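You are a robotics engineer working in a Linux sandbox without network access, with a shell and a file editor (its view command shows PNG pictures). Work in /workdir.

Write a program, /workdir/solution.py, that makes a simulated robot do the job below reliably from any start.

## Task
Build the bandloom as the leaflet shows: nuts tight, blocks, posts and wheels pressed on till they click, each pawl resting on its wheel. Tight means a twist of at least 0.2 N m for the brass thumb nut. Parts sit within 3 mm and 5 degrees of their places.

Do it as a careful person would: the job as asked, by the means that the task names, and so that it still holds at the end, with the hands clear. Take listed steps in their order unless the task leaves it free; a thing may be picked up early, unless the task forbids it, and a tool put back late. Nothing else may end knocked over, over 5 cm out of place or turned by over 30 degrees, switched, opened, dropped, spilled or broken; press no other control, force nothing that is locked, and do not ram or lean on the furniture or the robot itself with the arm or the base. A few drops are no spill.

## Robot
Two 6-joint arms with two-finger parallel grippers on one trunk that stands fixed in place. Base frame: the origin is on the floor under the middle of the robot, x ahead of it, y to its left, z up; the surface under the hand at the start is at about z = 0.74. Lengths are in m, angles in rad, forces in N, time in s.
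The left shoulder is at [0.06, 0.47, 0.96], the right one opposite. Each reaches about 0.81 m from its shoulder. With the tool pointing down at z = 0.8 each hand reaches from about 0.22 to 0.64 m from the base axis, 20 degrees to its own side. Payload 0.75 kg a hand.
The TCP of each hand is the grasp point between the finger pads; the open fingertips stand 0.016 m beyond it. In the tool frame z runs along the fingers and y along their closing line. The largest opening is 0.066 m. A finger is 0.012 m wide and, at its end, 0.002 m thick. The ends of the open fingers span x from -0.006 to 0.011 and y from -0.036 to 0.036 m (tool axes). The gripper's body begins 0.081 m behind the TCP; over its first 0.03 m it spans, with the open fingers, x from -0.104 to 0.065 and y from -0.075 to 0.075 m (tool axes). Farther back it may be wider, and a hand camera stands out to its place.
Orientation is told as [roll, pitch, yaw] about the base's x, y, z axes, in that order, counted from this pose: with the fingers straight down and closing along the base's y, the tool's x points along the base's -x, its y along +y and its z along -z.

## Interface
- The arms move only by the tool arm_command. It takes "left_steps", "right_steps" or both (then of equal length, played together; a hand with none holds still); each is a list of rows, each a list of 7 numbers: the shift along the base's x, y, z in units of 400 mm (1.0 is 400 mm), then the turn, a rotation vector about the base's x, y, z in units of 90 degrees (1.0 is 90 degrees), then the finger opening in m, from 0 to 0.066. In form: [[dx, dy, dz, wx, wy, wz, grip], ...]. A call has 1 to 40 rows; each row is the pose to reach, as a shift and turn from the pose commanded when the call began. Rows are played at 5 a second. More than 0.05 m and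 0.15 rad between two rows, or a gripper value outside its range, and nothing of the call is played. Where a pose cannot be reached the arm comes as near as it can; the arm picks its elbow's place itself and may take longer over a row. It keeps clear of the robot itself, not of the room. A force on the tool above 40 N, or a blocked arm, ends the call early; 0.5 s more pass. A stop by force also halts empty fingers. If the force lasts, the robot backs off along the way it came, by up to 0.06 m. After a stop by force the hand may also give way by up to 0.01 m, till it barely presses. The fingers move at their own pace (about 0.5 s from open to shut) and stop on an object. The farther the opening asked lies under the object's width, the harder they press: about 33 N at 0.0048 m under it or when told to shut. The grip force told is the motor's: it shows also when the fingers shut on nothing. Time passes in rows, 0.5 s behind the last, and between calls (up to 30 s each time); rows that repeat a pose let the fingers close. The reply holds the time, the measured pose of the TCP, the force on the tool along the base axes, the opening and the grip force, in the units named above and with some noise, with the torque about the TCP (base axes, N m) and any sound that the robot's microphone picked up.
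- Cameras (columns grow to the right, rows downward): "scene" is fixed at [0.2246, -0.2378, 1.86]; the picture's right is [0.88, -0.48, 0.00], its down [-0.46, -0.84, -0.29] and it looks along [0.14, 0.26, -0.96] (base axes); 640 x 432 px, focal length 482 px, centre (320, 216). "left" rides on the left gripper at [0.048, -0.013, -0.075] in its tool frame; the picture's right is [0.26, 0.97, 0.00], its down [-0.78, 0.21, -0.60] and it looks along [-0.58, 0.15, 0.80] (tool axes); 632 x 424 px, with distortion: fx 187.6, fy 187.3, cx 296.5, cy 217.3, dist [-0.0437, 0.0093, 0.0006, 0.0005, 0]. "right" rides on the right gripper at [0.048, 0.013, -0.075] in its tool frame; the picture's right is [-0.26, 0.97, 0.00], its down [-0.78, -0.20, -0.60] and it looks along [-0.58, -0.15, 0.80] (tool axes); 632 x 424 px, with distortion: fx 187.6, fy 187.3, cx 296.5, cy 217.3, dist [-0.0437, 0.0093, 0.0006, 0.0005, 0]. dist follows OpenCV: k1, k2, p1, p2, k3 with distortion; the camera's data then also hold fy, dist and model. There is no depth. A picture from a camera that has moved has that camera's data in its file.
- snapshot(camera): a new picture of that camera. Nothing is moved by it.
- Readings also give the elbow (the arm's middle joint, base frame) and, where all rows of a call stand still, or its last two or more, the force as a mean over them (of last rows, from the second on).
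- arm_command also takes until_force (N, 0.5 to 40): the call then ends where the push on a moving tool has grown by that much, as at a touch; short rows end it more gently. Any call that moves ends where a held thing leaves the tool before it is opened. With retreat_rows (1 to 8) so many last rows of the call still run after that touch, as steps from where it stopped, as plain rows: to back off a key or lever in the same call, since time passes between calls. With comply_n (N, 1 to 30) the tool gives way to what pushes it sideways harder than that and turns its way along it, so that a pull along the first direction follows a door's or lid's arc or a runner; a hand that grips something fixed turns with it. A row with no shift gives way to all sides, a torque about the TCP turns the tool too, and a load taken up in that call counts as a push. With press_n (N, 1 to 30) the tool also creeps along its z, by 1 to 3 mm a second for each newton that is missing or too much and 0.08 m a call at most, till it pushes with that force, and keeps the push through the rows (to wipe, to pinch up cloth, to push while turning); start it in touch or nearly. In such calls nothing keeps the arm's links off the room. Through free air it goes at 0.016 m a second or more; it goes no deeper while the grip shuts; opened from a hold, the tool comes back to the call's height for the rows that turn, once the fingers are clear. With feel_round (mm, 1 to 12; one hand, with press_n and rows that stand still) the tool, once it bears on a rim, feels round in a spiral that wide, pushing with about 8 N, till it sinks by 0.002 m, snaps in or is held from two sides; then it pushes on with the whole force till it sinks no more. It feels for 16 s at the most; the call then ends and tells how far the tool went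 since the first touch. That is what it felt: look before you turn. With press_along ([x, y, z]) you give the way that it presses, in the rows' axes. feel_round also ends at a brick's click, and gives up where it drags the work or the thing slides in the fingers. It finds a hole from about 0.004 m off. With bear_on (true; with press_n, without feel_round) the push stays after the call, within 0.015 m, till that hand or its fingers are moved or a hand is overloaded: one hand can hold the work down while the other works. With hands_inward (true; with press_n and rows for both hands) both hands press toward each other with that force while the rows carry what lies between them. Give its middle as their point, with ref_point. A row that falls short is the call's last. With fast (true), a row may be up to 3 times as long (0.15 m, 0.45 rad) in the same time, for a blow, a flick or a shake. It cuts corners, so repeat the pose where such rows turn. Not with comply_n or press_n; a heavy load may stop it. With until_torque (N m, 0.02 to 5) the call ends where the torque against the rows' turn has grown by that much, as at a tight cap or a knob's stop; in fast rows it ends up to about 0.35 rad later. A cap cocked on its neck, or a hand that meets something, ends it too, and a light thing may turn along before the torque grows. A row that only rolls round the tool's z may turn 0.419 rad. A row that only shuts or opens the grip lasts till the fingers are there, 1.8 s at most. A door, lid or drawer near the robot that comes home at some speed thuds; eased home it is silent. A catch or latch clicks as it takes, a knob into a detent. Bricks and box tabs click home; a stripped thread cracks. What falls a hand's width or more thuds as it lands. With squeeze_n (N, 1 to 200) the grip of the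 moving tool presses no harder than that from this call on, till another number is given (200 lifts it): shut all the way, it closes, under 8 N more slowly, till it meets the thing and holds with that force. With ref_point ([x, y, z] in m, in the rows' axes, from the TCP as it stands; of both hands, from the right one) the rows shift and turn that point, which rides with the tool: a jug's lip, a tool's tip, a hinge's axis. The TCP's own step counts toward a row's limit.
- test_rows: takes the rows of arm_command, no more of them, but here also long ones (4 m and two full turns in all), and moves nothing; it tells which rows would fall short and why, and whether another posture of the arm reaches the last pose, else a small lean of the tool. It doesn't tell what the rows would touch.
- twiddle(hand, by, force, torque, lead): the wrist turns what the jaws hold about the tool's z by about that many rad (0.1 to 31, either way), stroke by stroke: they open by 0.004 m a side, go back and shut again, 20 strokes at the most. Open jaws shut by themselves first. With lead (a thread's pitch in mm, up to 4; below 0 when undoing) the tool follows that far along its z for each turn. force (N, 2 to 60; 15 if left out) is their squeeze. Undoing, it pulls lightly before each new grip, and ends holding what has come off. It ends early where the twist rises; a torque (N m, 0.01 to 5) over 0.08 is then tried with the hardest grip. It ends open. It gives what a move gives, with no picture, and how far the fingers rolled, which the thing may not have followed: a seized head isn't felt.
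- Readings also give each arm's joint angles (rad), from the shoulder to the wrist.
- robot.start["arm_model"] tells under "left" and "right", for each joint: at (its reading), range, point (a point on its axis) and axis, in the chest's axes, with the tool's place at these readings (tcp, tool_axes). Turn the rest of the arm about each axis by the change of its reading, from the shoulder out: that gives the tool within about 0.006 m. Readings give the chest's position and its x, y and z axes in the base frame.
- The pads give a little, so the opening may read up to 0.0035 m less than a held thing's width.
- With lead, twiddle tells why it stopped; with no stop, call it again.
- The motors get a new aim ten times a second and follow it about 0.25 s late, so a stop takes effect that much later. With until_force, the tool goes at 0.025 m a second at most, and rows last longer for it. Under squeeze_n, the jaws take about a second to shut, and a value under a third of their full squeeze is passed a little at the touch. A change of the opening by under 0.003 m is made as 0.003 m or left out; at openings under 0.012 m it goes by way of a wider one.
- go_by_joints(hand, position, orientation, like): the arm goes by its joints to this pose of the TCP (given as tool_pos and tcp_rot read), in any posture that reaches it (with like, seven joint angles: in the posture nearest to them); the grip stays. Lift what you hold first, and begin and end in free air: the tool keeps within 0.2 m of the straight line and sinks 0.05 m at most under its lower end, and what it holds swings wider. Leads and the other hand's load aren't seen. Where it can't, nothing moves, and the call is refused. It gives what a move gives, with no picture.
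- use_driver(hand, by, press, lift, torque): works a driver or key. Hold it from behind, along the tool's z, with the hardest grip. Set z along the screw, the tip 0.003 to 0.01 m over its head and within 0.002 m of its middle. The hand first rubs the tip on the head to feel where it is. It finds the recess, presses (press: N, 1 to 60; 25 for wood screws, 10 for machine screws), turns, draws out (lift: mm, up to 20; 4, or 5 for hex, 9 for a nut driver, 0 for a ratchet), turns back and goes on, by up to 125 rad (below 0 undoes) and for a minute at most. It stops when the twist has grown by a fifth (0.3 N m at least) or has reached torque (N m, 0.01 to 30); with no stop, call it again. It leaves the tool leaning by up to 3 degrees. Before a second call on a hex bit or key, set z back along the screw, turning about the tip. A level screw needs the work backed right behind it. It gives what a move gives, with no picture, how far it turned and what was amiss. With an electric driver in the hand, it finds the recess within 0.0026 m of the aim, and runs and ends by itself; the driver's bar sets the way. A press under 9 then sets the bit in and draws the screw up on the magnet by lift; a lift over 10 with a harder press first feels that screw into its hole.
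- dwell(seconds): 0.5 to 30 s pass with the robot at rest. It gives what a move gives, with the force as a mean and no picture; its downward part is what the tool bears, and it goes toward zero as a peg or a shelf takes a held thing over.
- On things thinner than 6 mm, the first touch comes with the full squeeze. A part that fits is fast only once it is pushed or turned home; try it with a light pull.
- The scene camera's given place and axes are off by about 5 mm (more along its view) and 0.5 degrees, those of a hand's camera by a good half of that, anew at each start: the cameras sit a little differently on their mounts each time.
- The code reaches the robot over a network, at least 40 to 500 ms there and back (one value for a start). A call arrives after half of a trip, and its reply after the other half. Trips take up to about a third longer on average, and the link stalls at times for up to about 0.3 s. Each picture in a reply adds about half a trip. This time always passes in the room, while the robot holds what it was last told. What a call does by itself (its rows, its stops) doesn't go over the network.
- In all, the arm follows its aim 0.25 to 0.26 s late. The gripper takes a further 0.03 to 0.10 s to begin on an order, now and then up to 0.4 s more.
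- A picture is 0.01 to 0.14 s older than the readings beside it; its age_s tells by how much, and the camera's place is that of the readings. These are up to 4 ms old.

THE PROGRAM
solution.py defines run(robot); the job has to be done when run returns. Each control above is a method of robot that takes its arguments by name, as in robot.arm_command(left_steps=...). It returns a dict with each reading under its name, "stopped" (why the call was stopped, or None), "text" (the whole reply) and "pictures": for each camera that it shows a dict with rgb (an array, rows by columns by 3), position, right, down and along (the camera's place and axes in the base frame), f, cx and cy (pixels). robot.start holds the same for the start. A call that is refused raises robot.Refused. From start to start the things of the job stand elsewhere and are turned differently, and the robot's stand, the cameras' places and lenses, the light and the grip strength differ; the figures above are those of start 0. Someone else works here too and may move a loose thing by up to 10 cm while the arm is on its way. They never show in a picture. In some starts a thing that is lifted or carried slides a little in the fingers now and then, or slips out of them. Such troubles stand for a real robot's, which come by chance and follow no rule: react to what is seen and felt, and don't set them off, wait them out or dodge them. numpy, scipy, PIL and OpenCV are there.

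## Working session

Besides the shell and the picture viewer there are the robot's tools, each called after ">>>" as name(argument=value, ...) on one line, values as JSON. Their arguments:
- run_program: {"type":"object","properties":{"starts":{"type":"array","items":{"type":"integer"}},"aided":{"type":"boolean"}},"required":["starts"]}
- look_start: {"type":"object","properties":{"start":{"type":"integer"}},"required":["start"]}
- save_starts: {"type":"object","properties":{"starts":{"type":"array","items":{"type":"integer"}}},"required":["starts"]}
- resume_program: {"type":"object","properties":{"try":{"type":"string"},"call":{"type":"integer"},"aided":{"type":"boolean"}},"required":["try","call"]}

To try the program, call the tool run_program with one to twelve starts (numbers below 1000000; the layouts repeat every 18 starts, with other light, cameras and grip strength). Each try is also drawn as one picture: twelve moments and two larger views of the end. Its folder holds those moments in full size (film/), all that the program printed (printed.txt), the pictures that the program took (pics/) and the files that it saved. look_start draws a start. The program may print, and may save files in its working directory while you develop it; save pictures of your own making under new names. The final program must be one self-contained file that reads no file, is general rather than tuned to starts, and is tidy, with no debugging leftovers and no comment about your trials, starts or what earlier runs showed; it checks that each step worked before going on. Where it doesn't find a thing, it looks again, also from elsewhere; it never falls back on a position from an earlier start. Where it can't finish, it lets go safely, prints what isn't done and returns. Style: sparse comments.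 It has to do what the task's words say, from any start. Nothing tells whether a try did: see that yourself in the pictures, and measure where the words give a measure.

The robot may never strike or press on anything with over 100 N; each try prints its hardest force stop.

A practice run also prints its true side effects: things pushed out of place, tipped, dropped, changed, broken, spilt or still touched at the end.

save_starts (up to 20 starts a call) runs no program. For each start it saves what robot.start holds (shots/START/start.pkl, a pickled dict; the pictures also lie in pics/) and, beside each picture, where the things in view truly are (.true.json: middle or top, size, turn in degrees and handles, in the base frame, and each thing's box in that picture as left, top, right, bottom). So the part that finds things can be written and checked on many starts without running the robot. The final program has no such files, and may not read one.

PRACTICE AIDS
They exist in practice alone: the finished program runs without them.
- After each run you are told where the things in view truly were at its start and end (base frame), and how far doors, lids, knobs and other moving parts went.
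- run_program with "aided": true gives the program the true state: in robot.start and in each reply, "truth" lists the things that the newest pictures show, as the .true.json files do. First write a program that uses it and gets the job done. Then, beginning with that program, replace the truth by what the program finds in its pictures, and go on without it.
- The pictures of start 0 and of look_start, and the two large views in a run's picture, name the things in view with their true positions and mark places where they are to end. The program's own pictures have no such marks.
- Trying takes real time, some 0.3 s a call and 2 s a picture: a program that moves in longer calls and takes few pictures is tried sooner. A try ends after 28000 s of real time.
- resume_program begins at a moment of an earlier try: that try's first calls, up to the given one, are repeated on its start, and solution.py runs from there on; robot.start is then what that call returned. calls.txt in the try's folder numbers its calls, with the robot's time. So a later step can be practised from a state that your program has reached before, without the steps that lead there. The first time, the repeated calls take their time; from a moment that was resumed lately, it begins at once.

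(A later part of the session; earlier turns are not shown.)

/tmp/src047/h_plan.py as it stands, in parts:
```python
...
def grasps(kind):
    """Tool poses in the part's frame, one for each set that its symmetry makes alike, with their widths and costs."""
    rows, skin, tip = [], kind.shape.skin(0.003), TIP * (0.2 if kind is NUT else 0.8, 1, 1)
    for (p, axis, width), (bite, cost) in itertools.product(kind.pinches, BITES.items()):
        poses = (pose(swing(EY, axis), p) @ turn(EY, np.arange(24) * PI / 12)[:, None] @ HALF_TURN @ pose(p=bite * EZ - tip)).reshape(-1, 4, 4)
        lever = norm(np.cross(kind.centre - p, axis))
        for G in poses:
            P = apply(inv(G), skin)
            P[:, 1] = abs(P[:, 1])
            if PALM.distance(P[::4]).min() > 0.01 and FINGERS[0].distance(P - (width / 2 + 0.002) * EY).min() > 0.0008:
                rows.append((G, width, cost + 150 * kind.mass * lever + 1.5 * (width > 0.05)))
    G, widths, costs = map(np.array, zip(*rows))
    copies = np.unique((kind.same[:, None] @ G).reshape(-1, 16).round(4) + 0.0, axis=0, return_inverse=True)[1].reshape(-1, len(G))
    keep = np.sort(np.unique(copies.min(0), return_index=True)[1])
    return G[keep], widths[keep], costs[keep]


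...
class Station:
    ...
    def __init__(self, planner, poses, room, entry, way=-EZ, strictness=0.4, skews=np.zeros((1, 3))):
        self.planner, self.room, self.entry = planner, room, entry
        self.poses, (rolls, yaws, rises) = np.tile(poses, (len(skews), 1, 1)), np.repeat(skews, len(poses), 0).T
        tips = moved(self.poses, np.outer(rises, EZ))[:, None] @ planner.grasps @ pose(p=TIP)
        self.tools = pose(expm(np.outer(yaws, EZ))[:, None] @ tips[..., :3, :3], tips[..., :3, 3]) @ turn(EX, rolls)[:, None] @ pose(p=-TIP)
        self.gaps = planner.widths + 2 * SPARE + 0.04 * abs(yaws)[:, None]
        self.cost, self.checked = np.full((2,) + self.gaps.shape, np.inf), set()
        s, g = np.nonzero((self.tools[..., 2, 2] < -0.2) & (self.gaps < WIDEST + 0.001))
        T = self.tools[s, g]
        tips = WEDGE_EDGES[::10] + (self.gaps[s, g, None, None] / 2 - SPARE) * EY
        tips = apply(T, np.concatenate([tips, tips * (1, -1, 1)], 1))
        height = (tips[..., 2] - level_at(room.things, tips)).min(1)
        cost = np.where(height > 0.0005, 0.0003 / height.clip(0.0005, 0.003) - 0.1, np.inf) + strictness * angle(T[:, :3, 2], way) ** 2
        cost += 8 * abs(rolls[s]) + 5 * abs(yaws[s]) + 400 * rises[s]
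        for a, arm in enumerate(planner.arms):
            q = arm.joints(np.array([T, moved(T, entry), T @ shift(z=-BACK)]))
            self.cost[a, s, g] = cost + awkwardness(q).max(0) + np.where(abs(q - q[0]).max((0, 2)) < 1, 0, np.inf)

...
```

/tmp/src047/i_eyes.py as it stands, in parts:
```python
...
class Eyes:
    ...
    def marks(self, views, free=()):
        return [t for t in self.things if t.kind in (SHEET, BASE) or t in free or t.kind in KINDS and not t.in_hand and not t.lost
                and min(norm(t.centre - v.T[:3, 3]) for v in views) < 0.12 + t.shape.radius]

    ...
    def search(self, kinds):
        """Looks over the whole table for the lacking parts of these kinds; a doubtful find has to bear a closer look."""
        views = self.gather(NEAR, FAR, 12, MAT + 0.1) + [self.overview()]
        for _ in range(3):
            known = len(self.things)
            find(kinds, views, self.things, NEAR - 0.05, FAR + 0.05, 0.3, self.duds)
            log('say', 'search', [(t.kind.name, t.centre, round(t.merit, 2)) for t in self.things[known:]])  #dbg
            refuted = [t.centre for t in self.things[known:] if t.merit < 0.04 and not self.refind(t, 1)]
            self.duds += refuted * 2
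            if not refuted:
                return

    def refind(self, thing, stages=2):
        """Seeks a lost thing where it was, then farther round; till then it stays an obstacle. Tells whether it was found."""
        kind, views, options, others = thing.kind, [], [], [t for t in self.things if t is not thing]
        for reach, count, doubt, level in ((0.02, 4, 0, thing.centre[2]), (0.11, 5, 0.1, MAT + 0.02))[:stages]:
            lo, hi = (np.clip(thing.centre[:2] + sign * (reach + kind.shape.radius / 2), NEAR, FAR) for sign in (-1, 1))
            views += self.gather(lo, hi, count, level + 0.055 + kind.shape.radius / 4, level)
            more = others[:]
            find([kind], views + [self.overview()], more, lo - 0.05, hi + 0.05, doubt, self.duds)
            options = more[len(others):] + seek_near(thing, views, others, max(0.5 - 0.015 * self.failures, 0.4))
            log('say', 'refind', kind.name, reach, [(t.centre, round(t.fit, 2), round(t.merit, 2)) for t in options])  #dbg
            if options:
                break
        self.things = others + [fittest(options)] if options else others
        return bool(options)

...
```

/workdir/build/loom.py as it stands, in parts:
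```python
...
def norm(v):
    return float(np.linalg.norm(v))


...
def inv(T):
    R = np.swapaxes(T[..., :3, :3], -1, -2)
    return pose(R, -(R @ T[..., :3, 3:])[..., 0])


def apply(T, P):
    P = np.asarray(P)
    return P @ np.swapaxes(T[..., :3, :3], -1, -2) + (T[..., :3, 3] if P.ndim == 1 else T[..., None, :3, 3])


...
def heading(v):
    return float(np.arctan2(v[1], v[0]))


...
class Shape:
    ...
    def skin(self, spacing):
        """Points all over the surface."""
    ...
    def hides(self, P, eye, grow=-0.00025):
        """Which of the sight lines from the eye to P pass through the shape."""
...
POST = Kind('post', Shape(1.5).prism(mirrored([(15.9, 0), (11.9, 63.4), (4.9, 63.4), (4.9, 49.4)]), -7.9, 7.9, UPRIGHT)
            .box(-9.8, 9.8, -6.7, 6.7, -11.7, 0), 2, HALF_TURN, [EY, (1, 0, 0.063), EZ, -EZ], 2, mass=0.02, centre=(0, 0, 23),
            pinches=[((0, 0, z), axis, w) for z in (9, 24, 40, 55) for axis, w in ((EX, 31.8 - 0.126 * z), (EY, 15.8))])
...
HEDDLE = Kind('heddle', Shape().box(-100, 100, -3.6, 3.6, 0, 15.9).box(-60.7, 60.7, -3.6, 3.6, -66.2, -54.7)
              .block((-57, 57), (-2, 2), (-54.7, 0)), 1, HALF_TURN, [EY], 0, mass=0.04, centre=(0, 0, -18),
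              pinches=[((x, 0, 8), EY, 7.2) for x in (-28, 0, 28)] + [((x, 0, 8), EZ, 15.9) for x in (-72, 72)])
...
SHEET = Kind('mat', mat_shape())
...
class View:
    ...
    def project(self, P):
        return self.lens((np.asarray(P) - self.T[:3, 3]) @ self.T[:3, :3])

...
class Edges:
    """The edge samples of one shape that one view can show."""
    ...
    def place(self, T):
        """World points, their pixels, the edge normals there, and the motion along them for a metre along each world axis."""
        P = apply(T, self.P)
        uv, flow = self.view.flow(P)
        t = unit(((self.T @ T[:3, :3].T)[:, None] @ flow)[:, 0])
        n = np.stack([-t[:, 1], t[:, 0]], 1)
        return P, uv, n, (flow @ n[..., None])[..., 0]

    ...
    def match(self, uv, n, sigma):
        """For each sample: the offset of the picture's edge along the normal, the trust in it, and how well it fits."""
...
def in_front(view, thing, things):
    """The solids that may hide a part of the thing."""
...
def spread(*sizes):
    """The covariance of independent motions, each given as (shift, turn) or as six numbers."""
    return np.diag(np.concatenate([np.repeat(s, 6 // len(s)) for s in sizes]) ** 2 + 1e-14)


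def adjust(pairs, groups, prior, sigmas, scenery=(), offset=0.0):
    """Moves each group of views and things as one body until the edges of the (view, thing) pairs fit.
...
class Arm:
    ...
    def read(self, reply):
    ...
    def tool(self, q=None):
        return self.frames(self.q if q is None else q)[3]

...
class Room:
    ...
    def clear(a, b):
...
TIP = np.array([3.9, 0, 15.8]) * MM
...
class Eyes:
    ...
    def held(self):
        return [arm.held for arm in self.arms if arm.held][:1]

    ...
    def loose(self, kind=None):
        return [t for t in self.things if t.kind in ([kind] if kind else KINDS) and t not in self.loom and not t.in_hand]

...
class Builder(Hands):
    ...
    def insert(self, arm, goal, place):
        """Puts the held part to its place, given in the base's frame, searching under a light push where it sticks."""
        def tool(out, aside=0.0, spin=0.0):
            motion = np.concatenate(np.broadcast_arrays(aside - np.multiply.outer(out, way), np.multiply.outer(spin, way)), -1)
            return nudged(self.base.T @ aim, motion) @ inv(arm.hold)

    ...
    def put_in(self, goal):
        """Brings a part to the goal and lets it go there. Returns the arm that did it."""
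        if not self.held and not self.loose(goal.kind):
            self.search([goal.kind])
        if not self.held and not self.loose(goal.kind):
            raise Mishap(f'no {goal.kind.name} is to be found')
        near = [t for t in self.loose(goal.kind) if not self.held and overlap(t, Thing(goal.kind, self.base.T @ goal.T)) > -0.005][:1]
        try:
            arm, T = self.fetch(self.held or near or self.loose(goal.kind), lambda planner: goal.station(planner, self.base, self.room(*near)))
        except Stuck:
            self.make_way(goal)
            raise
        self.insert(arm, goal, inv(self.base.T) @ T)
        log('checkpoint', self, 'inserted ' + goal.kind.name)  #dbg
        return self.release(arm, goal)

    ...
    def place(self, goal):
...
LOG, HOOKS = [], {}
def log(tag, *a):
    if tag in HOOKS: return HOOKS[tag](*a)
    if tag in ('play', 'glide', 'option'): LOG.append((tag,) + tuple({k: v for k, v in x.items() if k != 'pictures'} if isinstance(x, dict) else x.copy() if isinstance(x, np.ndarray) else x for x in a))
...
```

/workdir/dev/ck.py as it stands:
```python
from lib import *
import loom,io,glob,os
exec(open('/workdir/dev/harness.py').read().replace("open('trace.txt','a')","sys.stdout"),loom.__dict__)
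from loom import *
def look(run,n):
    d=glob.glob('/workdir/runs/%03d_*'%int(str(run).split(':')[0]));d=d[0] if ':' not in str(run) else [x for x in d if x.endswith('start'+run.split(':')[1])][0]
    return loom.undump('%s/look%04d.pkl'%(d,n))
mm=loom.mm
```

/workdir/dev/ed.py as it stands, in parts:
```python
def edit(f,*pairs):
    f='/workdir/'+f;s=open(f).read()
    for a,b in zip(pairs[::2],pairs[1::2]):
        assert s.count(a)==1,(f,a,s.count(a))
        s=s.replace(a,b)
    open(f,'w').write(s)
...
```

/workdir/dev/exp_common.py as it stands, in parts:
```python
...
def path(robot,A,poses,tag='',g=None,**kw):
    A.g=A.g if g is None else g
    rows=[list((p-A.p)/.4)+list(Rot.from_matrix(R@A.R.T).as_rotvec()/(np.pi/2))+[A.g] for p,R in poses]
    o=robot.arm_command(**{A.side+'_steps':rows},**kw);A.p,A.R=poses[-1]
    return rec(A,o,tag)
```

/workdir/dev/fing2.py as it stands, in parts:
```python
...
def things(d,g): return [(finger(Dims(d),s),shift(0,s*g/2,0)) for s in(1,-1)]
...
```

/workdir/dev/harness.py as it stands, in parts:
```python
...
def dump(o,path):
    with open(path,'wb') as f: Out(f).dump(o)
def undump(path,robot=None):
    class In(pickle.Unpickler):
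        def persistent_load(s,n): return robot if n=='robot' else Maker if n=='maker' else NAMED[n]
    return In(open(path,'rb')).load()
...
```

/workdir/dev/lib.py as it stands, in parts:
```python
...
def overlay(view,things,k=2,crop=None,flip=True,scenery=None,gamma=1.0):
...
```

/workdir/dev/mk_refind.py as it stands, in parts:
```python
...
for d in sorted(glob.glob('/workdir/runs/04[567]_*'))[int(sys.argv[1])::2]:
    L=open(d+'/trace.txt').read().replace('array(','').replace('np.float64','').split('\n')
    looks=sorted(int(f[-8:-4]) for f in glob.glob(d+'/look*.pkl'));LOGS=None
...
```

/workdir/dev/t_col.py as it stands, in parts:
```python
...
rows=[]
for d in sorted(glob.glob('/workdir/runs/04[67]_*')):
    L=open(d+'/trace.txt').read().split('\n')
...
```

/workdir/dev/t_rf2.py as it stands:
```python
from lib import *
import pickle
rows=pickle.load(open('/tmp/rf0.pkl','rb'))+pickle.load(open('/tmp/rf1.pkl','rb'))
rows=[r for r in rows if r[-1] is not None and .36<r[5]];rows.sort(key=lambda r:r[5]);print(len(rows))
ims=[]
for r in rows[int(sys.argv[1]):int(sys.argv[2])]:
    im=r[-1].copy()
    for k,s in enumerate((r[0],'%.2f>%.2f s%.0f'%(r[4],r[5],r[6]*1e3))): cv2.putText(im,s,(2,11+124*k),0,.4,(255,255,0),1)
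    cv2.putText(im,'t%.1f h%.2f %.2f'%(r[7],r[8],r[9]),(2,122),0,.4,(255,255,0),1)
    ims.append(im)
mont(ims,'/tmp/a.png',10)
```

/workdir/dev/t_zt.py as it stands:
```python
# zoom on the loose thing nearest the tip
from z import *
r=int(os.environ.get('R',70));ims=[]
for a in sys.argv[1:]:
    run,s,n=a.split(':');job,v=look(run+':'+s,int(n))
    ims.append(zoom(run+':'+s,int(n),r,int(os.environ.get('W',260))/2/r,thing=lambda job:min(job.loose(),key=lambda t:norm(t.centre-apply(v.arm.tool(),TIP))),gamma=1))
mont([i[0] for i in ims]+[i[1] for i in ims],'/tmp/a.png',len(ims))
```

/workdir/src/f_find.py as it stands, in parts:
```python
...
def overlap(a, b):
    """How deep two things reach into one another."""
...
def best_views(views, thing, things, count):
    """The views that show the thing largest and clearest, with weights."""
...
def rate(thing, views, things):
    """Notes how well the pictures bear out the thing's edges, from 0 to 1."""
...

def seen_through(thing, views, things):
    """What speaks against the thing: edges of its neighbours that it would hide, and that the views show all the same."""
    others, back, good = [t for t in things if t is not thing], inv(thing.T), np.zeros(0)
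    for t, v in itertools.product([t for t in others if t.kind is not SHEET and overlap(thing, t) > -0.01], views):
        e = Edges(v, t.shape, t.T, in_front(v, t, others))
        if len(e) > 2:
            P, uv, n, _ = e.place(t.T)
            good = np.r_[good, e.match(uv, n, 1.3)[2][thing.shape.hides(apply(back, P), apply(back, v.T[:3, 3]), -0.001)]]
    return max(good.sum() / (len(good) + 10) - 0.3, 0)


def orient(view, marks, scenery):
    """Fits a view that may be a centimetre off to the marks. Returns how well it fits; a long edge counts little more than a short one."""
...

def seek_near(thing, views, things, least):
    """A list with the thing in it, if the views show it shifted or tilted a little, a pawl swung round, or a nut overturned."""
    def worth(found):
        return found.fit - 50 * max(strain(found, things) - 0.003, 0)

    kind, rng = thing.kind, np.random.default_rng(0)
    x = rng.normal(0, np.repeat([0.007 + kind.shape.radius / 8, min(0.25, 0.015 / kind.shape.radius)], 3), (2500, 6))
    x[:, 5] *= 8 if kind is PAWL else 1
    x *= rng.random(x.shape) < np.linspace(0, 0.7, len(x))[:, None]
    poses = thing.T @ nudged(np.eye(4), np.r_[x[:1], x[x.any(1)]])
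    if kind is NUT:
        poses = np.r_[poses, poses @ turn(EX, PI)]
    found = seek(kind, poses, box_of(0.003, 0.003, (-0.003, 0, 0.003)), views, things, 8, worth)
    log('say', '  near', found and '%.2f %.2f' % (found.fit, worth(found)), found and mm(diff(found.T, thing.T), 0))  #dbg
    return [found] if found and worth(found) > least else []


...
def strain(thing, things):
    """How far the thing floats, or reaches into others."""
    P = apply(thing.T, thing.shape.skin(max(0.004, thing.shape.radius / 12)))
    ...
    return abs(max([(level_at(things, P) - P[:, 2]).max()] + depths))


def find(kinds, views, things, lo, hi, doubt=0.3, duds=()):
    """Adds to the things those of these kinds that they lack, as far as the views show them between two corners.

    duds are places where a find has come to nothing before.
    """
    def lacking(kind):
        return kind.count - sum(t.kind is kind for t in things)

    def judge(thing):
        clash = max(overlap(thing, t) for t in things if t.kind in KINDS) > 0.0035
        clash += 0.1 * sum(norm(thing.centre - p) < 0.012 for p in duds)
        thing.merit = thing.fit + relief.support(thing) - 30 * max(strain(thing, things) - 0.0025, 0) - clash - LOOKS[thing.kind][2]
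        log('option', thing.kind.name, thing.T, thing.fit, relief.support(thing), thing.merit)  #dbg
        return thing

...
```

```bash
cd /workdir; python - <<'E'
import sys;sys.path.insert(0,'dev')
from ed import *
edit('src/f_find.py','''def seen_through(thing, views, things):
    """What speaks against the thing: edges of its neighbours that it would hide, and that the views show all the same."""
    others, back, good = [t for t in things if t is not thing], inv(thing.T), np.zeros(0)
    for t, v in itertools.product([t for t in others if t.kind is not SHEET and overlap(thing, t) > -0.01], views):
        e = Edges(v, t.shape, t.T, in_front(v, t, others))
        if len(e) > 2:
            P, uv, n, _ = e.place(t.T)
            good = np.r_[good, e.match(uv, n, 1.3)[2][thing.shape.hides(apply(back, P), apply(back, v.T[:3, 3]), -0.001)]]
    return max(good.sum() / (len(good) + 10) - 0.3, 0)


''','',
'''def seek_near(thing, views, things, least):
    """A list with the thing in it, if the views show it shifted or tilted a little, a pawl swung round, or a nut overturned."""
    def worth(found):
        return found.fit - 50 * max(strain(found, things) - 0.003, 0)
''','''def seek_near(thing, views, things, marks, least):
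    """A list with the thing in it, if the views show it shifted or tilted a little, a pawl swung round, or a nut overturned."""
    def worth(found):
        return found.fit - doubts(found, views, things)
''',
'''    log('say', '  near', found and''','''    if found:
        prior = spread(*[(0.0015, 0.006)] * len(views), (0.003, 0.003 / kind.shape.radius))
        adjust(list(itertools.product(views, marks + [found])), [[v] for v in views] + [[found]], prior, (3, 2.5, 2, 1.5, 1.2, 1), things + [found])
        rate(found, best_views(views, found, things, 5)[0], things)
    log('say', '  near', found and''',
'''def find(kinds, views, things, lo, hi, doubt=0.3, duds=()):''','''def doubts(thing, views, things):
    """What speaks against the thing: its strain, and edges of its neighbours that it would hide but the views show."""
    others, back, good = [t for t in things if t is not thing], inv(thing.T), np.zeros(0)
    near = [t for t in others if thing.kind is not HEDDLE and t.kind is not SHEET and overlap(thing, t) > -0.01]
    for t, v in itertools.product(near, near and best_views(views, thing, others, 5)[0]):
        e = Edges(v, t.shape, t.T, in_front(v, t, others))
        if len(e) > 2:
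            P, uv, n, _ = e.place(t.T)
            good = np.r_[good, e.match(uv, n, 1.3)[2][thing.shape.hides(apply(back, P), apply(back, v.T[:3, 3]), -0.001)]]
    return max(good.sum() / (len(good) + 10) - 0.3, 0) + 30 * max(strain(thing, things) - 0.0025, 0)


def find(kinds, views, things, lo, hi, doubt=0.3, duds=()):''',
'''- 30 * max(strain(thing, things) - 0.0025, 0) - clash''','''- doubts(thing, views, things) - clash''')
edit('src/i_eyes.py','''seek_near(thing, views, others, max(0.5 - 0.015 * self.failures, 0.4))''','''seek_near(thing, views, others, marks, max(0.5 - 0.015 * self.failures, 0.4))''',
'''            more = others[:]
''','''            more, marks = others[:], [t for t in self.marks(views) if t is not thing]
''',
'''            self.duds += refuted * 2
            if not refuted:
                return
''','''            self.duds = self.duds + refuted * 2 if refuted or self.things[known:] else []
            if not refuted:
                return
''')
E
python build.py dev/x_j.py; cd dev; cat > t_rf.py <<'E'
from ck import *
loom.HOOKS.clear()
rows=[]
for f in sorted(glob.glob('/tmp/refind/*.pkl'))[int(sys.argv[1])::2]:
    job,t,views,how,ok=loom.undump(f);others=[x for x in job.things if x is not t]
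    found=seek_near(t,views,others,[m for m in job.marks(views) if m is not t],-9)
    if not found: continue
    g=found[0];w=g.fit-doubts(g,views,others)
    v=best_views(views,g,others,1)[0]
    im=None
    if v:
        v=v[0];p=g.centre;u=v.project(p);r=int(v.f[0]/norm(p-v.T[:3,3])*.04);c=(u[0]-r,u[1]-r,u[0]+r,u[1]+r);im=cv2.resize(overlay(v,[g],70/r,c,scenery=others,gamma=.8),(140,140))
    rows.append((os.path.basename(f)[1:-4],t.kind.name,how,ok,g.fit,w,strain(g,others),0,0,0,im))
pickle.dump(rows,open('/tmp/rf%s.pkl'%sys.argv[1],'wb'))
E
time (python t_rf.py 0 & python t_rf.py 1; wait) 2>&1 | tail -5; sed -i "/'t%.1f h/d; s/\.36<r\[5\]/.33<r[5]/" t_rf2.py; python t_rf2.py 0 40
```

```text
114
real	1m43.628s
user	3m17.627s
sys	0m2.295s
```

View /tmp/a.png

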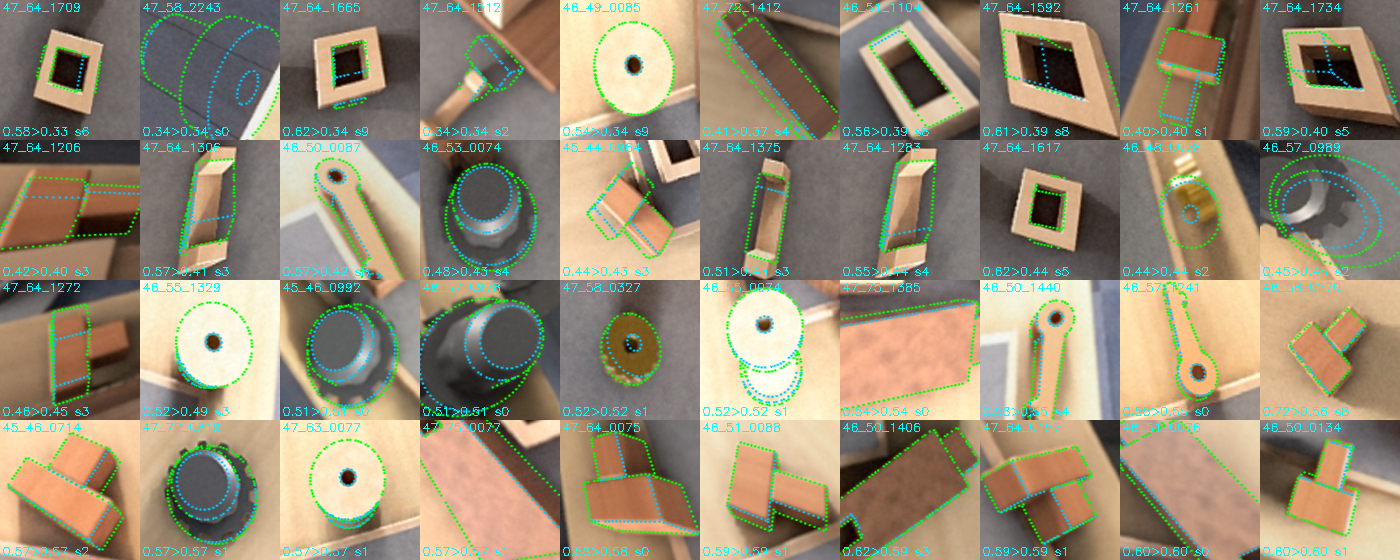

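```bash
cd /workdir; sed -i 's/max(0.5 - 0.015 \* self.failures, 0.4)/max(0.47 - 0.007 * self.failures, 0.4)/' src/i_eyes.py; grep -h "loom fit\|mat slid\|MISHAP\|ADRIFT\|>> .*stopped" runs/047_start68/trace.txt | sed -e 's/  */ /g' | cut -c1-110 | awk '{ if ($2=="loom" && ($6*$6+$7*$7<6) && ($11*$11<200)) next; print}'; ls runs/047_start68/film
```

```text
[153] loom fit 0.61 0.61 0.6 2.2 -0.1 -0.1 -0.1 31.4
[156] loom fit 0.63 0.63 -2.1 2.9 0.0 0.0 -0.0 -5.6
[459] loom fit 0.41 0.62 -2.0 1.9 -0.0 -0.1 0.1 -18.5
[584] mat slid -0.9 1.1 -0.1 0.1 -0.0 -2.4
[886] loom fit 0.55 0.66 -2.7 -6.8 0.5 -0.5 -0.5 1.9
[890] loom fit 0.34 0.61 -5.1 -9.1 1.6 1.2 -1.5 6.9
[892] MISHAP the beam does not go in
[895] loom fit 0.68 0.72 -5.8 -7.7 -0.0 -0.0 0.1 0.8
[897] ADRIFT right -3.5 -9.9 -6.4 -5.9 -1.7 2.6
[1200] loom fit 0.70 0.70 -2.8 -3.1 0.0 -0.0 0.1 3.2
[1221] MISHAP the fingers missed the wheel
[1365] loom fit 0.71 0.71 -0.4 -2.6 -0.0 0.0 0.0 7.5
[1365] MISHAP no way to move the pawl
[1614] MISHAP the heddle is not in its place
[1671] MISHAP the heddle is not in its place
00_0s.png
01_147s.png
02_369s.png
03_726s.png
04_1057s.png
05_1518s.png
06_2145s.png
07_2479s.png
08_2824s.png
09_3078s.png
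10_3366s.png
11_3668s.png
```

View /workdir/runs/047_start68/film.png

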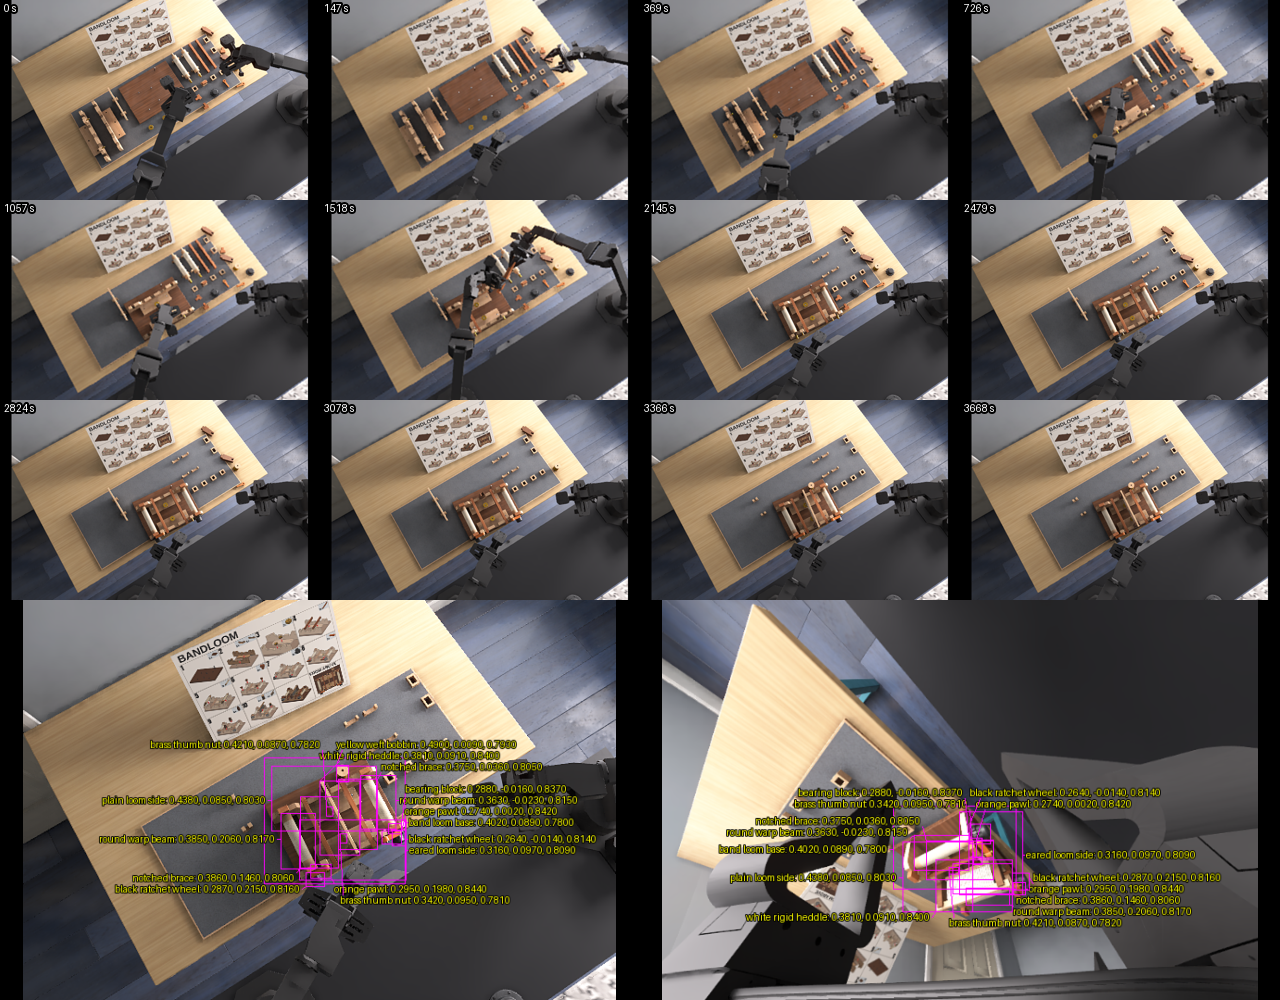

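```bash
cd /workdir/dev; cat > t_bite.py <<'E'
# depth of holds on the pads, at every 'hold' look
from ck import *
import re
loom.HOOKS.clear()
def depth(arm):
    P=apply(arm.hold,arm.held.shape.skin(.002))
    P=P[(P[:,2]<TIP[2]+.0003)&(abs(P[:,0]-TIP[0]+.15*(TIP[2]-P[:,2]))<.0052+.27*(TIP[2]-P[:,2]))&(P[:,2]>-.02)]
    if not len(P): return -1,0
    return min((TIP[2]-P[s*P[:,1]>(s*P[:,1]).max()-.0003,2]).max() for s in (1,-1)),np.ptp(P[:,1])
rows=[]
for d in sorted(glob.glob('/workdir/runs/04[67]_*')):
    L=open(d+'/trace.txt').read().split('\n')
    for i,l in enumerate(L):
        if ' hold ' in l and i+1<len(L) and ' plan ' in L[i+1]:
            n=int(l[1:l.index(']')]);job,v=loom.undump(d+'/look%04d.pkl'%n);arm=v.arm
            if not arm.held: continue
            arm.hold=inv(arm.tool())@arm.held.T
            end=next((x for x in L[i+1:] if 'MISHAP' in x or 'inserted' in x or ' close ' in x),'')
            rows.append((arm.held.kind.name,1e3*depth(arm)[0],d[-11:].replace('_start',':')+':%d'%n,'MISHAP' in end and end.split('MISHAP')[1][:40]))
for k in sorted({r[0] for r in rows}):
    r=sorted([x for x in rows if x[0]==k],key=lambda x:x[1]);print(k,len(r),np.percentile([x[1] for x in r],[0,5,25,50,90]).round(1),[(round(x[1],1),x[2]) for x in r[:3]])
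print([(r[0],round(r[1],1),r[2],r[3]) for r in rows if r[3]])
E
python t_bite.py | sed 's/np.float64//g'
```

```text
[]
```

```bash
cd /workdir/dev; sed -i "s/if ' hold ' in l and i+1<len(L) and ' plan ' in L\[i+1\]:/if ' hold ' in l and any(' plan ' in x for x in L[i+1:i+3]):/" t_bite.py; python t_bite.py | sed 's/np.float64//g'
```

```text
beam 63 [ 3.1  7.2  9.8 12.9 17.3] [((3.1), '047:60:740'), ((4.8), '047:75:917'), ((7.2), '047:63:678')]
block 201 [ 2.5  5.4  7.4  9.9 14.7] [((2.5), '047:61:911'), ((3.3), '047:61:1062'), ((3.8), '047:61:999')]
bobbin 24 [ 8.1  9.1 11.7 13.1 26.6] [((8.1), '046:56:1406'), ((9.0), '046:54:1482'), ((9.3), '047:61:1501')]
brace 102 [ 6.5 10.2 17.3 19.5 27.6] [((6.5), '046:49:751'), ((7.0), '046:48:706'), ((7.0), '046:53:706')]
eared side 22 [31.3 31.8 32.  32.5 32.9] [((31.3), '047:61:171'), ((31.8), '047:63:187'), ((31.8), '046:53:187')]
heddle 20 [ 9.7  9.8 13.7 15.1 18.2] [((9.7), '046:52:1545'), ((9.8), '047:60:1424'), ((10.6), '047:69:1521')]
nut 102 [ 0.8  5.2  8.5  9.9 12.2] [((0.8), '046:50:629'), ((1.4), '046:53:227'), ((3.7), '047:75:262')]
pawl 77 [ 2.5  4.9  6.8  8.3 15.3] [((2.5), '046:50:1553'), ((3.9), '047:68:1388'), ((4.6), '046:55:178')]
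plain side 22 [31.9 32.4 32.5 32.7 33.5] [((31.9), '047:63:143'), ((32.4), '047:69:137'), ((32.4), '047:58:288')]
post 65 [ 4.   7.5 11.1 14.  24.9] [((4.0), '047:68:1498'), ((4.7), '046:55:1229'), ((7.3), '047:71:1239')]
wheel 78 [ 1.1  4.4  8.2 11.  12.7] [((1.1), '047:68:1237'), ((1.5), '047:58:1287'), ((2.7), '046:49:1097')]
[('eared side', (32.5), '046:50:254', ' the eared side does not go in'), ('wheel', (9.3), '046:51:118', ' the wheel slipped out'), ('block', (11.4), '046:51:979', ' the block slipped out'), ('heddle', (16.8), '046:52:1503', ' the left arm stopped: stopped in row 8 '), ('wheel', (6.8), '046:53:1069', ' no way for the left arm'), ('post', (16.4), '046:54:1406', ' the post slipped out'), ('brace', (19.5), '046:57:641', ' no way for the left arm'), ('post', (11.2), '046:57:1458', ' no way to move the pawl'), ('wheel', (1.5), '047:58:1287', ' the wheel slipped out'), ('block', (9.7), '047:59:804', ' no way for the left arm'), ('beam', (13.3), '047:68:812', ' the beam does not go in')]
```

```bash
cd /workdir; python - <<'E'
import sys;sys.path.insert(0,'dev')
from ed import *
edit('src/h_plan.py','''                rows.append((G, width, cost + 150 * kind.mass * lever + 1.5 * (width > 0.05)))''','''                bulge = kind.round * (1 - axis[2]) * (1 - G[2, 2] ** 2)
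                rows.append((G, width, cost * (1 + 6 * bulge) + 150 * kind.mass * lever + 1.5 * (width > 0.05)))''')
E
python build.py dev/x_j.py; dev/seg.sh 47 71 1255 1326 170 | grep -v "orient"; cd dev;  R=80 python t_zt.py 47:71:1282 47:71:1284 47:71:1304 47:71:1306
```

```text
[1256] hold 0.6 0.1 0.8 -2.8 17.9 1.6 fit 0.67 0.63 0.67
[1256] in -0.1 0.4 1.5 22.8 -0.9 -4.4
[1257] press 8 0.1 0.4 -0.2 [ 1.5 -1.2 7. ]
[1258] press 12 0.4 0.2 -0.4 [ 0.9 -1.1 8.4]
[1259] press 16 0.4 0.2 -0.6 [-0.4 -0.6 13.7]
[1260] press 20 0.3 0.1 -1.0 [-0.2 -0.3 17. ]
[1261] >> arm_command heard: snap
[1261] press 24 -0.1 -0.1 -1.6 [ 1. -0.6 17.3]
[1268] loom fit 0.74 0.75 -0.1 0.7 0.0 0.1 0.0 -3.2
[1268] plan post 12.0 []
[1268] MISHAP no way to move the post
[1269] loom fit 0.74 0.74 0.0 0.0 0.0 0.1 0.0 -0.4
[1269] lost post [ 0.6808 -0.2328 0.7519]
[1280] near 0.70 0.70 4 2 -1 10 -36 -52
[1280] refind post 0.02 [([ 0.6832, -0.2309, 0.7513]), (0.71), (0.16)), ([ 0.6832, -0.2309, 0.7512]), (0.7), 1.0)]
[1280] plan post 12.0 []
[1280] aside [ 0.5206 -0.2949 0. ] 24 23 33 43 28 18 18 17 28 43 33 24 [1.1 1.1 0.98 0.88 1.06 1.18 1.17 1.18 1.05 0.91 1. 1.12]
[1280] plan post 7.9 ['R25']
[1282] seen 0.5 -0.0 -0.3 -16.7 -6.2 -15.7 fit 0.60
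[1284] seen 0.2 -0.3 -0.1 -6.7 -6.0 -7.2 fit 0.64
[1288] close right post miss -0.3 -0.4 -0.0 3.5 -0.2 -4.1 gap 0.0 24.9 23.2
[1290] MISHAP the fingers missed the post
[1292] loom fit 0.74 0.74 -0.1 -0.6 0.0 0.1 0.0 -4.0
[1292] lost post [ 0.6834 -0.2313 0.7514]
[1302] near 0.33 0.23 31 16 -4 95 -531 -51
[1302] refind post 0.02 [([ 0.712 , -0.203 , 0.7479]), (0.68), (0.25))]
[1302] plan post 12.0 []
[1302] aside [ 0.5206 -0.2949 0. ] 24 23 33 43 28 18 18 17 28 43 33 24 [1.1 1.11 0.99 0.89 1.07 1.19 1.18 1.19 1.06 0.91 1.01 1.12]
[1302] plan post 8.1 ['R25']
[1304] seen 0.4 -0.3 -0.3 -4.3 6.9 -0.2 fit 0.70
[1306] seen 0.4 0.0 -0.2 -0.8 2.3 -7.0 fit 0.68
[1309] close right post miss -0.5 0.4 -0.1 -4.3 2.6 -1.1 gap 0.0 24.9 23.6
[1311] MISHAP the fingers missed the post
[1313] loom fit 0.74 0.74 0.0 -0.2 0.0 0.1 0.0 0.4
[1313] lost post [ 0.7126 -0.2033 0.7475]
[1324] near 0.67 0.67 11 14 0 15 -10 58
[1324] refind post 0.02 [([ 0.725 , -0.1889, 0.7474]), (0.68), (0.27)), ([ 0.7249, -0.1888, 0.7475]), (0.67), 1.0)]
[1324] plan post 12.0 []
[1324] aside [ 0.5206 -0.2949 0. ] 24 23 33 43 28 18 18 17 28 43 33 24 [1.11 1.11 1. 0.89 1.08 1.19 1.18 1.19 1.06 0.92 1.02 1.12]
[1324] plan post 12.0 []
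[1324] MISHAP the post cannot be got at
[1325] loom fit 0.75 0.75 0.1 0.0 0.0 0.1 0.1 -0.4
[1325] plan post 12.0 []
[1325] aside [ 0.5206 -0.2949 0. ] 23 23 32 42 29 18 18 17 27 43 33 24 [1.11 1.11 1. 0.9 1.06 1.19 1.18 1.18 1.07 0.91 1.01 1.12]
[1325] plan post 12.0 []
[1325] MISHAP the post cannot be got at
[1326] loom fit 0.75 0.75 -0.0 -0.0 0.0 0.1 0.1 0.1
[1326] plan post 12.0 []
[1326] aside [ 0.5206 -0.2949 0. ] 23 23 32 42 29 18 18 17 27 43 33 24 [1.12 1.11 1. 0.9 1.07 1.19 1.18 1.18 1.07 0.91 1.01 1.12]
[1326] plan post 12.0 []
[1326] MISHAP the post cannot be got at
```

View /tmp/a.png

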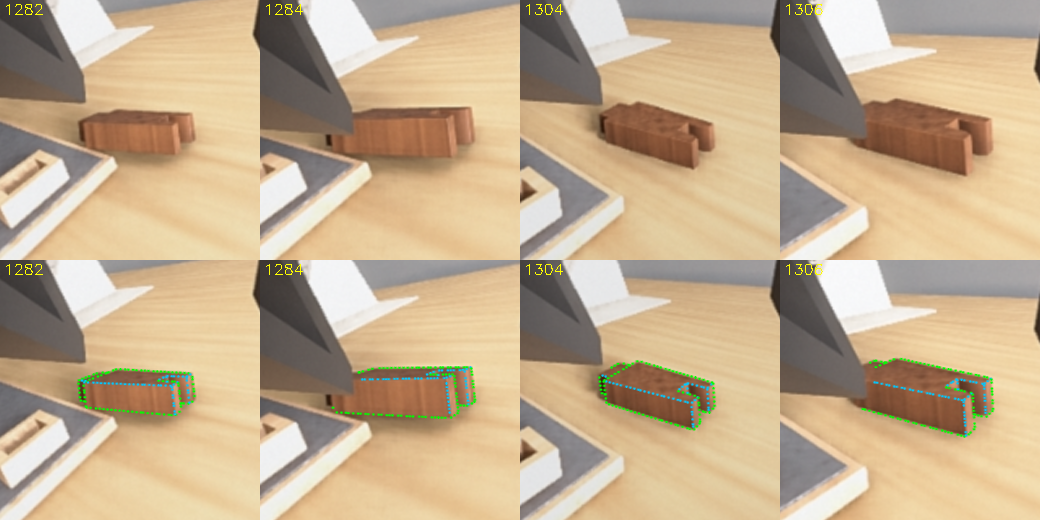

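```bash
cd /workdir/dev; cat t_p3.py; cat x_j.py; sed -n 80,110p harness.py; grep checkpoint ../runs/047_start71/trace.txt | tail -4; cat > t_q.py <<'E'
from ck import *
loom.HOOKS.clear()
for a in sys.argv[1:]:
    run,s,n=a.split(':');job,v=look(run+':'+s,int(n));t=job.loose(POST)[0];mat=job.things[0]
    r=(t.centre-job.arms[1].shoulder)*(1,1,0)
    print(t.T,t.centre,'r',norm(r),'radial',heading(r),'axis',heading(t.T[:3,2]),'in mat',apply(inv(mat.T),apply(t.T,[[0,0,-.0117],[0,0,.0634]])),mat.shape.lo,mat.shape.hi)
E
python t_q.py 47:71:1282 47:71:1304; grep -h "shove\|post" ../runs/046_start53/trace.txt | tail -22 | sed -e 's/array(//g; s/np.float64//g; s/  */ /g' | cut -c1-140
```

```text
# replay the pick of the next part from a logged state, kinematically, with noisy shoves
from dry import *
mm=loom.mm;import dry;dry.fails=[]
run,s,n=sys.argv[1].split(':');rng=np.random.default_rng(0)
shove0=Builder.shove
def shove(s,t):
    T=t.T;shove0(s,t);f=rng.uniform(.3,1.1);x=diff(t.T,T);kind=t.kind;c=pose(p=apply(T,kind.centre));d=t.centre-c[:3,3]
    t.T=rested(kind,nudged(c,np.r_[d*rng.uniform(.7,1.1),0,0,x[5]*f])@inv(c)@T,s.things);loom.say('now at',t.centre,'r %.3f'%s.far(t.centre))
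Builder.shove=shove
class Done(BaseException): pass
def insert(*a): raise Done
Builder.insert=insert
for rep in range(int(sys.argv[2])):
    job,v=loom.undump(glob.glob('/workdir/runs/%03d_start%s/look%04d.pkl'%(int(run),s,int(n)))[0]);job.rng=np.random.default_rng(rep);BUF.truncate(0);BUF.seek(0);fails=[]
    for arm in job.arms:
        if arm.held: t=arm.held;t.in_hand=False;g=next(g for g in job.goals if not g.done);g.done=True;t.T=job.base.T@g.T;job.loom.append(t)
        arm.held=None;arm.load=0;arm.bias=np.eye(4);arm.gap=WIDEST;arm.q=arm.joints(pose(expm(-1.1*arm.sign*EZ)@DOWN,(.18,.23*arm.sign,1)));arm.stopped=None;arm.adrift=0
    goal=next(g for g in job.goals if not g.done and not g.thing);t0=time.process_time()
    try: job.persist(job.place,goal,keep=goal.kind,tries=8)
    except Done: print('ok %.0fs'%(time.process_time()-t0))
    except Mishap: print('FAIL')
    print('\n'.join(l[:110] for l in BUF.getvalue().splitlines() if not any(w in l for w in ('MISHAP no','12.0 []','seen','close','aside ['))))
exec(open('/workdir/dev/harness.py').read())
def run(robot):
    job,resumed=begin(robot,Job)
    try:
        try:
            for goal in [g for g in job.goals if not g.done][:1]:
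                for arm in job.arms:
                    if arm.held and norm((arm.held.T-job.base.T@goal.T)[:3,3])<.009: job.release(arm,goal)
            if not resumed: job.prepare()
            elif len(job.loom)==1 and not any(t.kind in (PLAIN,EARED) for t in job.held): job.persist(job.site_base,tries=4)
            job.build()
        except Mishap as e: say('GAVE UP',e)
        with contextlib.suppress(Mishap): job.withdraw()
    except Halt as e: say('GAVE UP halt',e)
    import resource;say('END cpu %.0f mem %d'%(time.process_time(),resource.getrusage(0).ru_maxrss/1000),'UNDONE',[g.kind.name for g in job.goals if not g.done]);savelog()
    print('undone',[g.kind.name for g in job.goals if not g.done])
        job.heard.clear()
        for a in job.arms:
            if abs(a.aim-a.q-a.lead(a.q,0)).max()>.015 and not a.held: a.aim,a.adrift=a.q+a.lead(a.q,0),1.
        fresh=goals()
        for g,h in zip(fresh,job.goals): g.__dict__.update({k:v for k,v in h.__dict__.items() if k in ('thing','done','clicked','presses','out','spin','aside')})
        job.goals=fresh
        return job,True
    job=cls(robot)
    for a in job.arms: a.lens.rgb=None
    return job,False
[1227] == checkpoint 1227 placed pawl cpu 138
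[1239] == checkpoint 1238 holding post cpu 140
[1262] == checkpoint 1262 inserted post cpu 142
[1264] == checkpoint 1264 placed post cpu 142
[[ 0.9344  0.3118  0.1725  0.6794]
 [ 0.1703  0.0345 -0.9848 -0.2083]
 [-0.313   0.9495 -0.0209  0.7518]
 [ 0.      0.      0.      1.    ]] [ 0.6833 -0.231   0.7514] r 0.6675060122550293 radial 0.3662012562048005 axis -1.3973915750509818 in mat [[ 0.1875 -0.3932  0.0036]
 [ 0.1999 -0.4673  0.0021]] [-0.1733 -0.4316 -0.009 ] [0.1733 0.4516 0.    ]
[[ 0.9965 -0.0178  0.0821  0.7105]
 [ 0.0822  0.0009 -0.9966 -0.1804]
 [ 0.0176  0.9998  0.0024  0.7477]
 [ 0.      0.      0.      1.    ]] [ 0.7124 -0.2033  0.7477] r 0.7046947168034614 radial 0.38807517684639325 axis -1.4885684715136724 in mat [[ 0.2199 -0.3654 -0.0009]
 [ 0.2255 -0.4403 -0.0006]] [-0.1733 -0.4316 -0.009 ] [0.1733 0.4516 0.    ]
[1430] lost post [ 0.7044 -0.1874 0.7479]
[1440] refind post 0.02 [([ 0.7058, -0.188 , 0.7451]), (0.66), (0.22)), ([ 0.7054, -0.1879, 0.7455]), (0.63), 1.0)]
[1440] plan post 12.0 []
[1440] plan post 12.0 []
[1440] shove post 2 2.58 4 43 0 tilt 0.60 16 8 3 31 41 -325
[1446] MISHAP no way to move the post
[1448] lost post [ 0.7165 -0.1747 0.7479]
[1458] refind post 0.02 [([ 0.7177, -0.1718, 0.746 ]), (0.63), (0.2)), ([ 0.7177, -0.1718, 0.746 ]), (0.61), 1.0)]
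[1458] plan post 12.0 []
[1458] plan post 12.0 []
[1458] MISHAP the post cannot be got at
[1459] plan post 12.0 []
[1459] plan post 12.0 []
[1459] MISHAP the post cannot be got at
[1460] plan post 12.0 []
[1460] plan post 12.0 []
[1460] MISHAP the post cannot be got at
[1461] plan post 12.0 []
[1461] plan post 12.0 []
[1461] MISHAP the post cannot be got at
[1461] GAVE UP the post cannot be got at
[1461] END cpu 189 mem 937 UNDONE ['post', 'bobbin', 'heddle']
```

```bash
cd /workdir; python - <<'E'
import sys;sys.path.insert(0,'dev')
from ed import *
edit('src/h_plan.py','''        cost += 8 * abs(rolls[s]) + 5 * abs(yaws[s]) + 400 * rises[s]''','''        lever = np.linalg.norm(apply(planner.grasps[g], TIP) - planner.kind.centre, axis=1)
        cost += 8 * abs(rolls[s]) + 5 * abs(yaws[s]) * np.maximum(lever / 0.012, 1) ** 2 + 400 * rises[s]''')
E
python build.py dev/x_j.py; cd dev; grep -n "def apply" -A4 ../src/a_geom.py; time python t_p3.py 47:71:1256 3
```

```text
70:def apply(T, P):
71-    P = np.asarray(P)
72-    return P @ np.swapaxes(T[..., :3, :3], -1, -2) + (T[..., :3, 3] if P.ndim == 1 else T[..., None, :3, 3])
73-
74-
FAIL
[0] plan post 11.1 ['R27']
[0] MISHAP the post is not where it was
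[0] plan post 11.1 ['R27']
[0] MISHAP the post is not where it was
[0] plan post 11.1 ['R27']
[0] MISHAP the post is not where it was
[0] shove post 91 4.89 13 74 0 tilt 0.60 34 36 -3 -211 -277 -886
[0] now at [ 0.6924 -0.2004  0.7518] r 0.687
[0] plan post 7.0 ['R25', 'L31']
[0] MISHAP the post is not where it was
[0] plan post 7.0 ['R25', 'L31']
[0] MISHAP the post is not where it was
[0] plan post 7.0 ['R25', 'L31']
[0] MISHAP the post is not where it was
FAIL
[0] plan post 11.1 ['R27']
[0] MISHAP the post is not where it was
[0] plan post 11.1 ['R27']
[0] MISHAP the post is not where it was
[0] plan post 11.1 ['R27']
[0] MISHAP the post is not where it was
[0] shove post 86 4.78 53 -50 0 tilt 0.60 6 -46 -4 198 -317 817
[0] now at [ 0.6955 -0.2576  0.749 ] r 0.670
[0] plan post 8.0 ['R29', 'L16']
[0] MISHAP the post is not where it was
[0] plan post 8.0 ['R29', 'L16']
[0] MISHAP the post is not where it was
[0] plan post 8.0 ['R29', 'L16']
[0] MISHAP the post is not where it was
FAIL
[0] plan post 11.1 ['R27']
[0] MISHAP the post is not where it was
[0] plan post 11.1 ['R27']
[0] MISHAP the post is not where it was
[0] plan post 11.1 ['R27']
[0] MISHAP the post is not where it was
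[0] shove post 89 4.55 -37 -85 0 tilt 0.85 -13 -55 -4 192 -334 738
[0] now at [ 0.6812 -0.2813  0.7484] r 0.649
[0] plan post 4.0 ['R31', 'L16']
[0] MISHAP the post is not where it was
[0] plan post 4.0 ['R31', 'L16']
[0] MISHAP the post is not where it was
[0] plan post 4.0 ['R31', 'L16']
[0] MISHAP the post is not where it was
real	0m59.122s
user	1m2.578s
sys	0m2.975s
```

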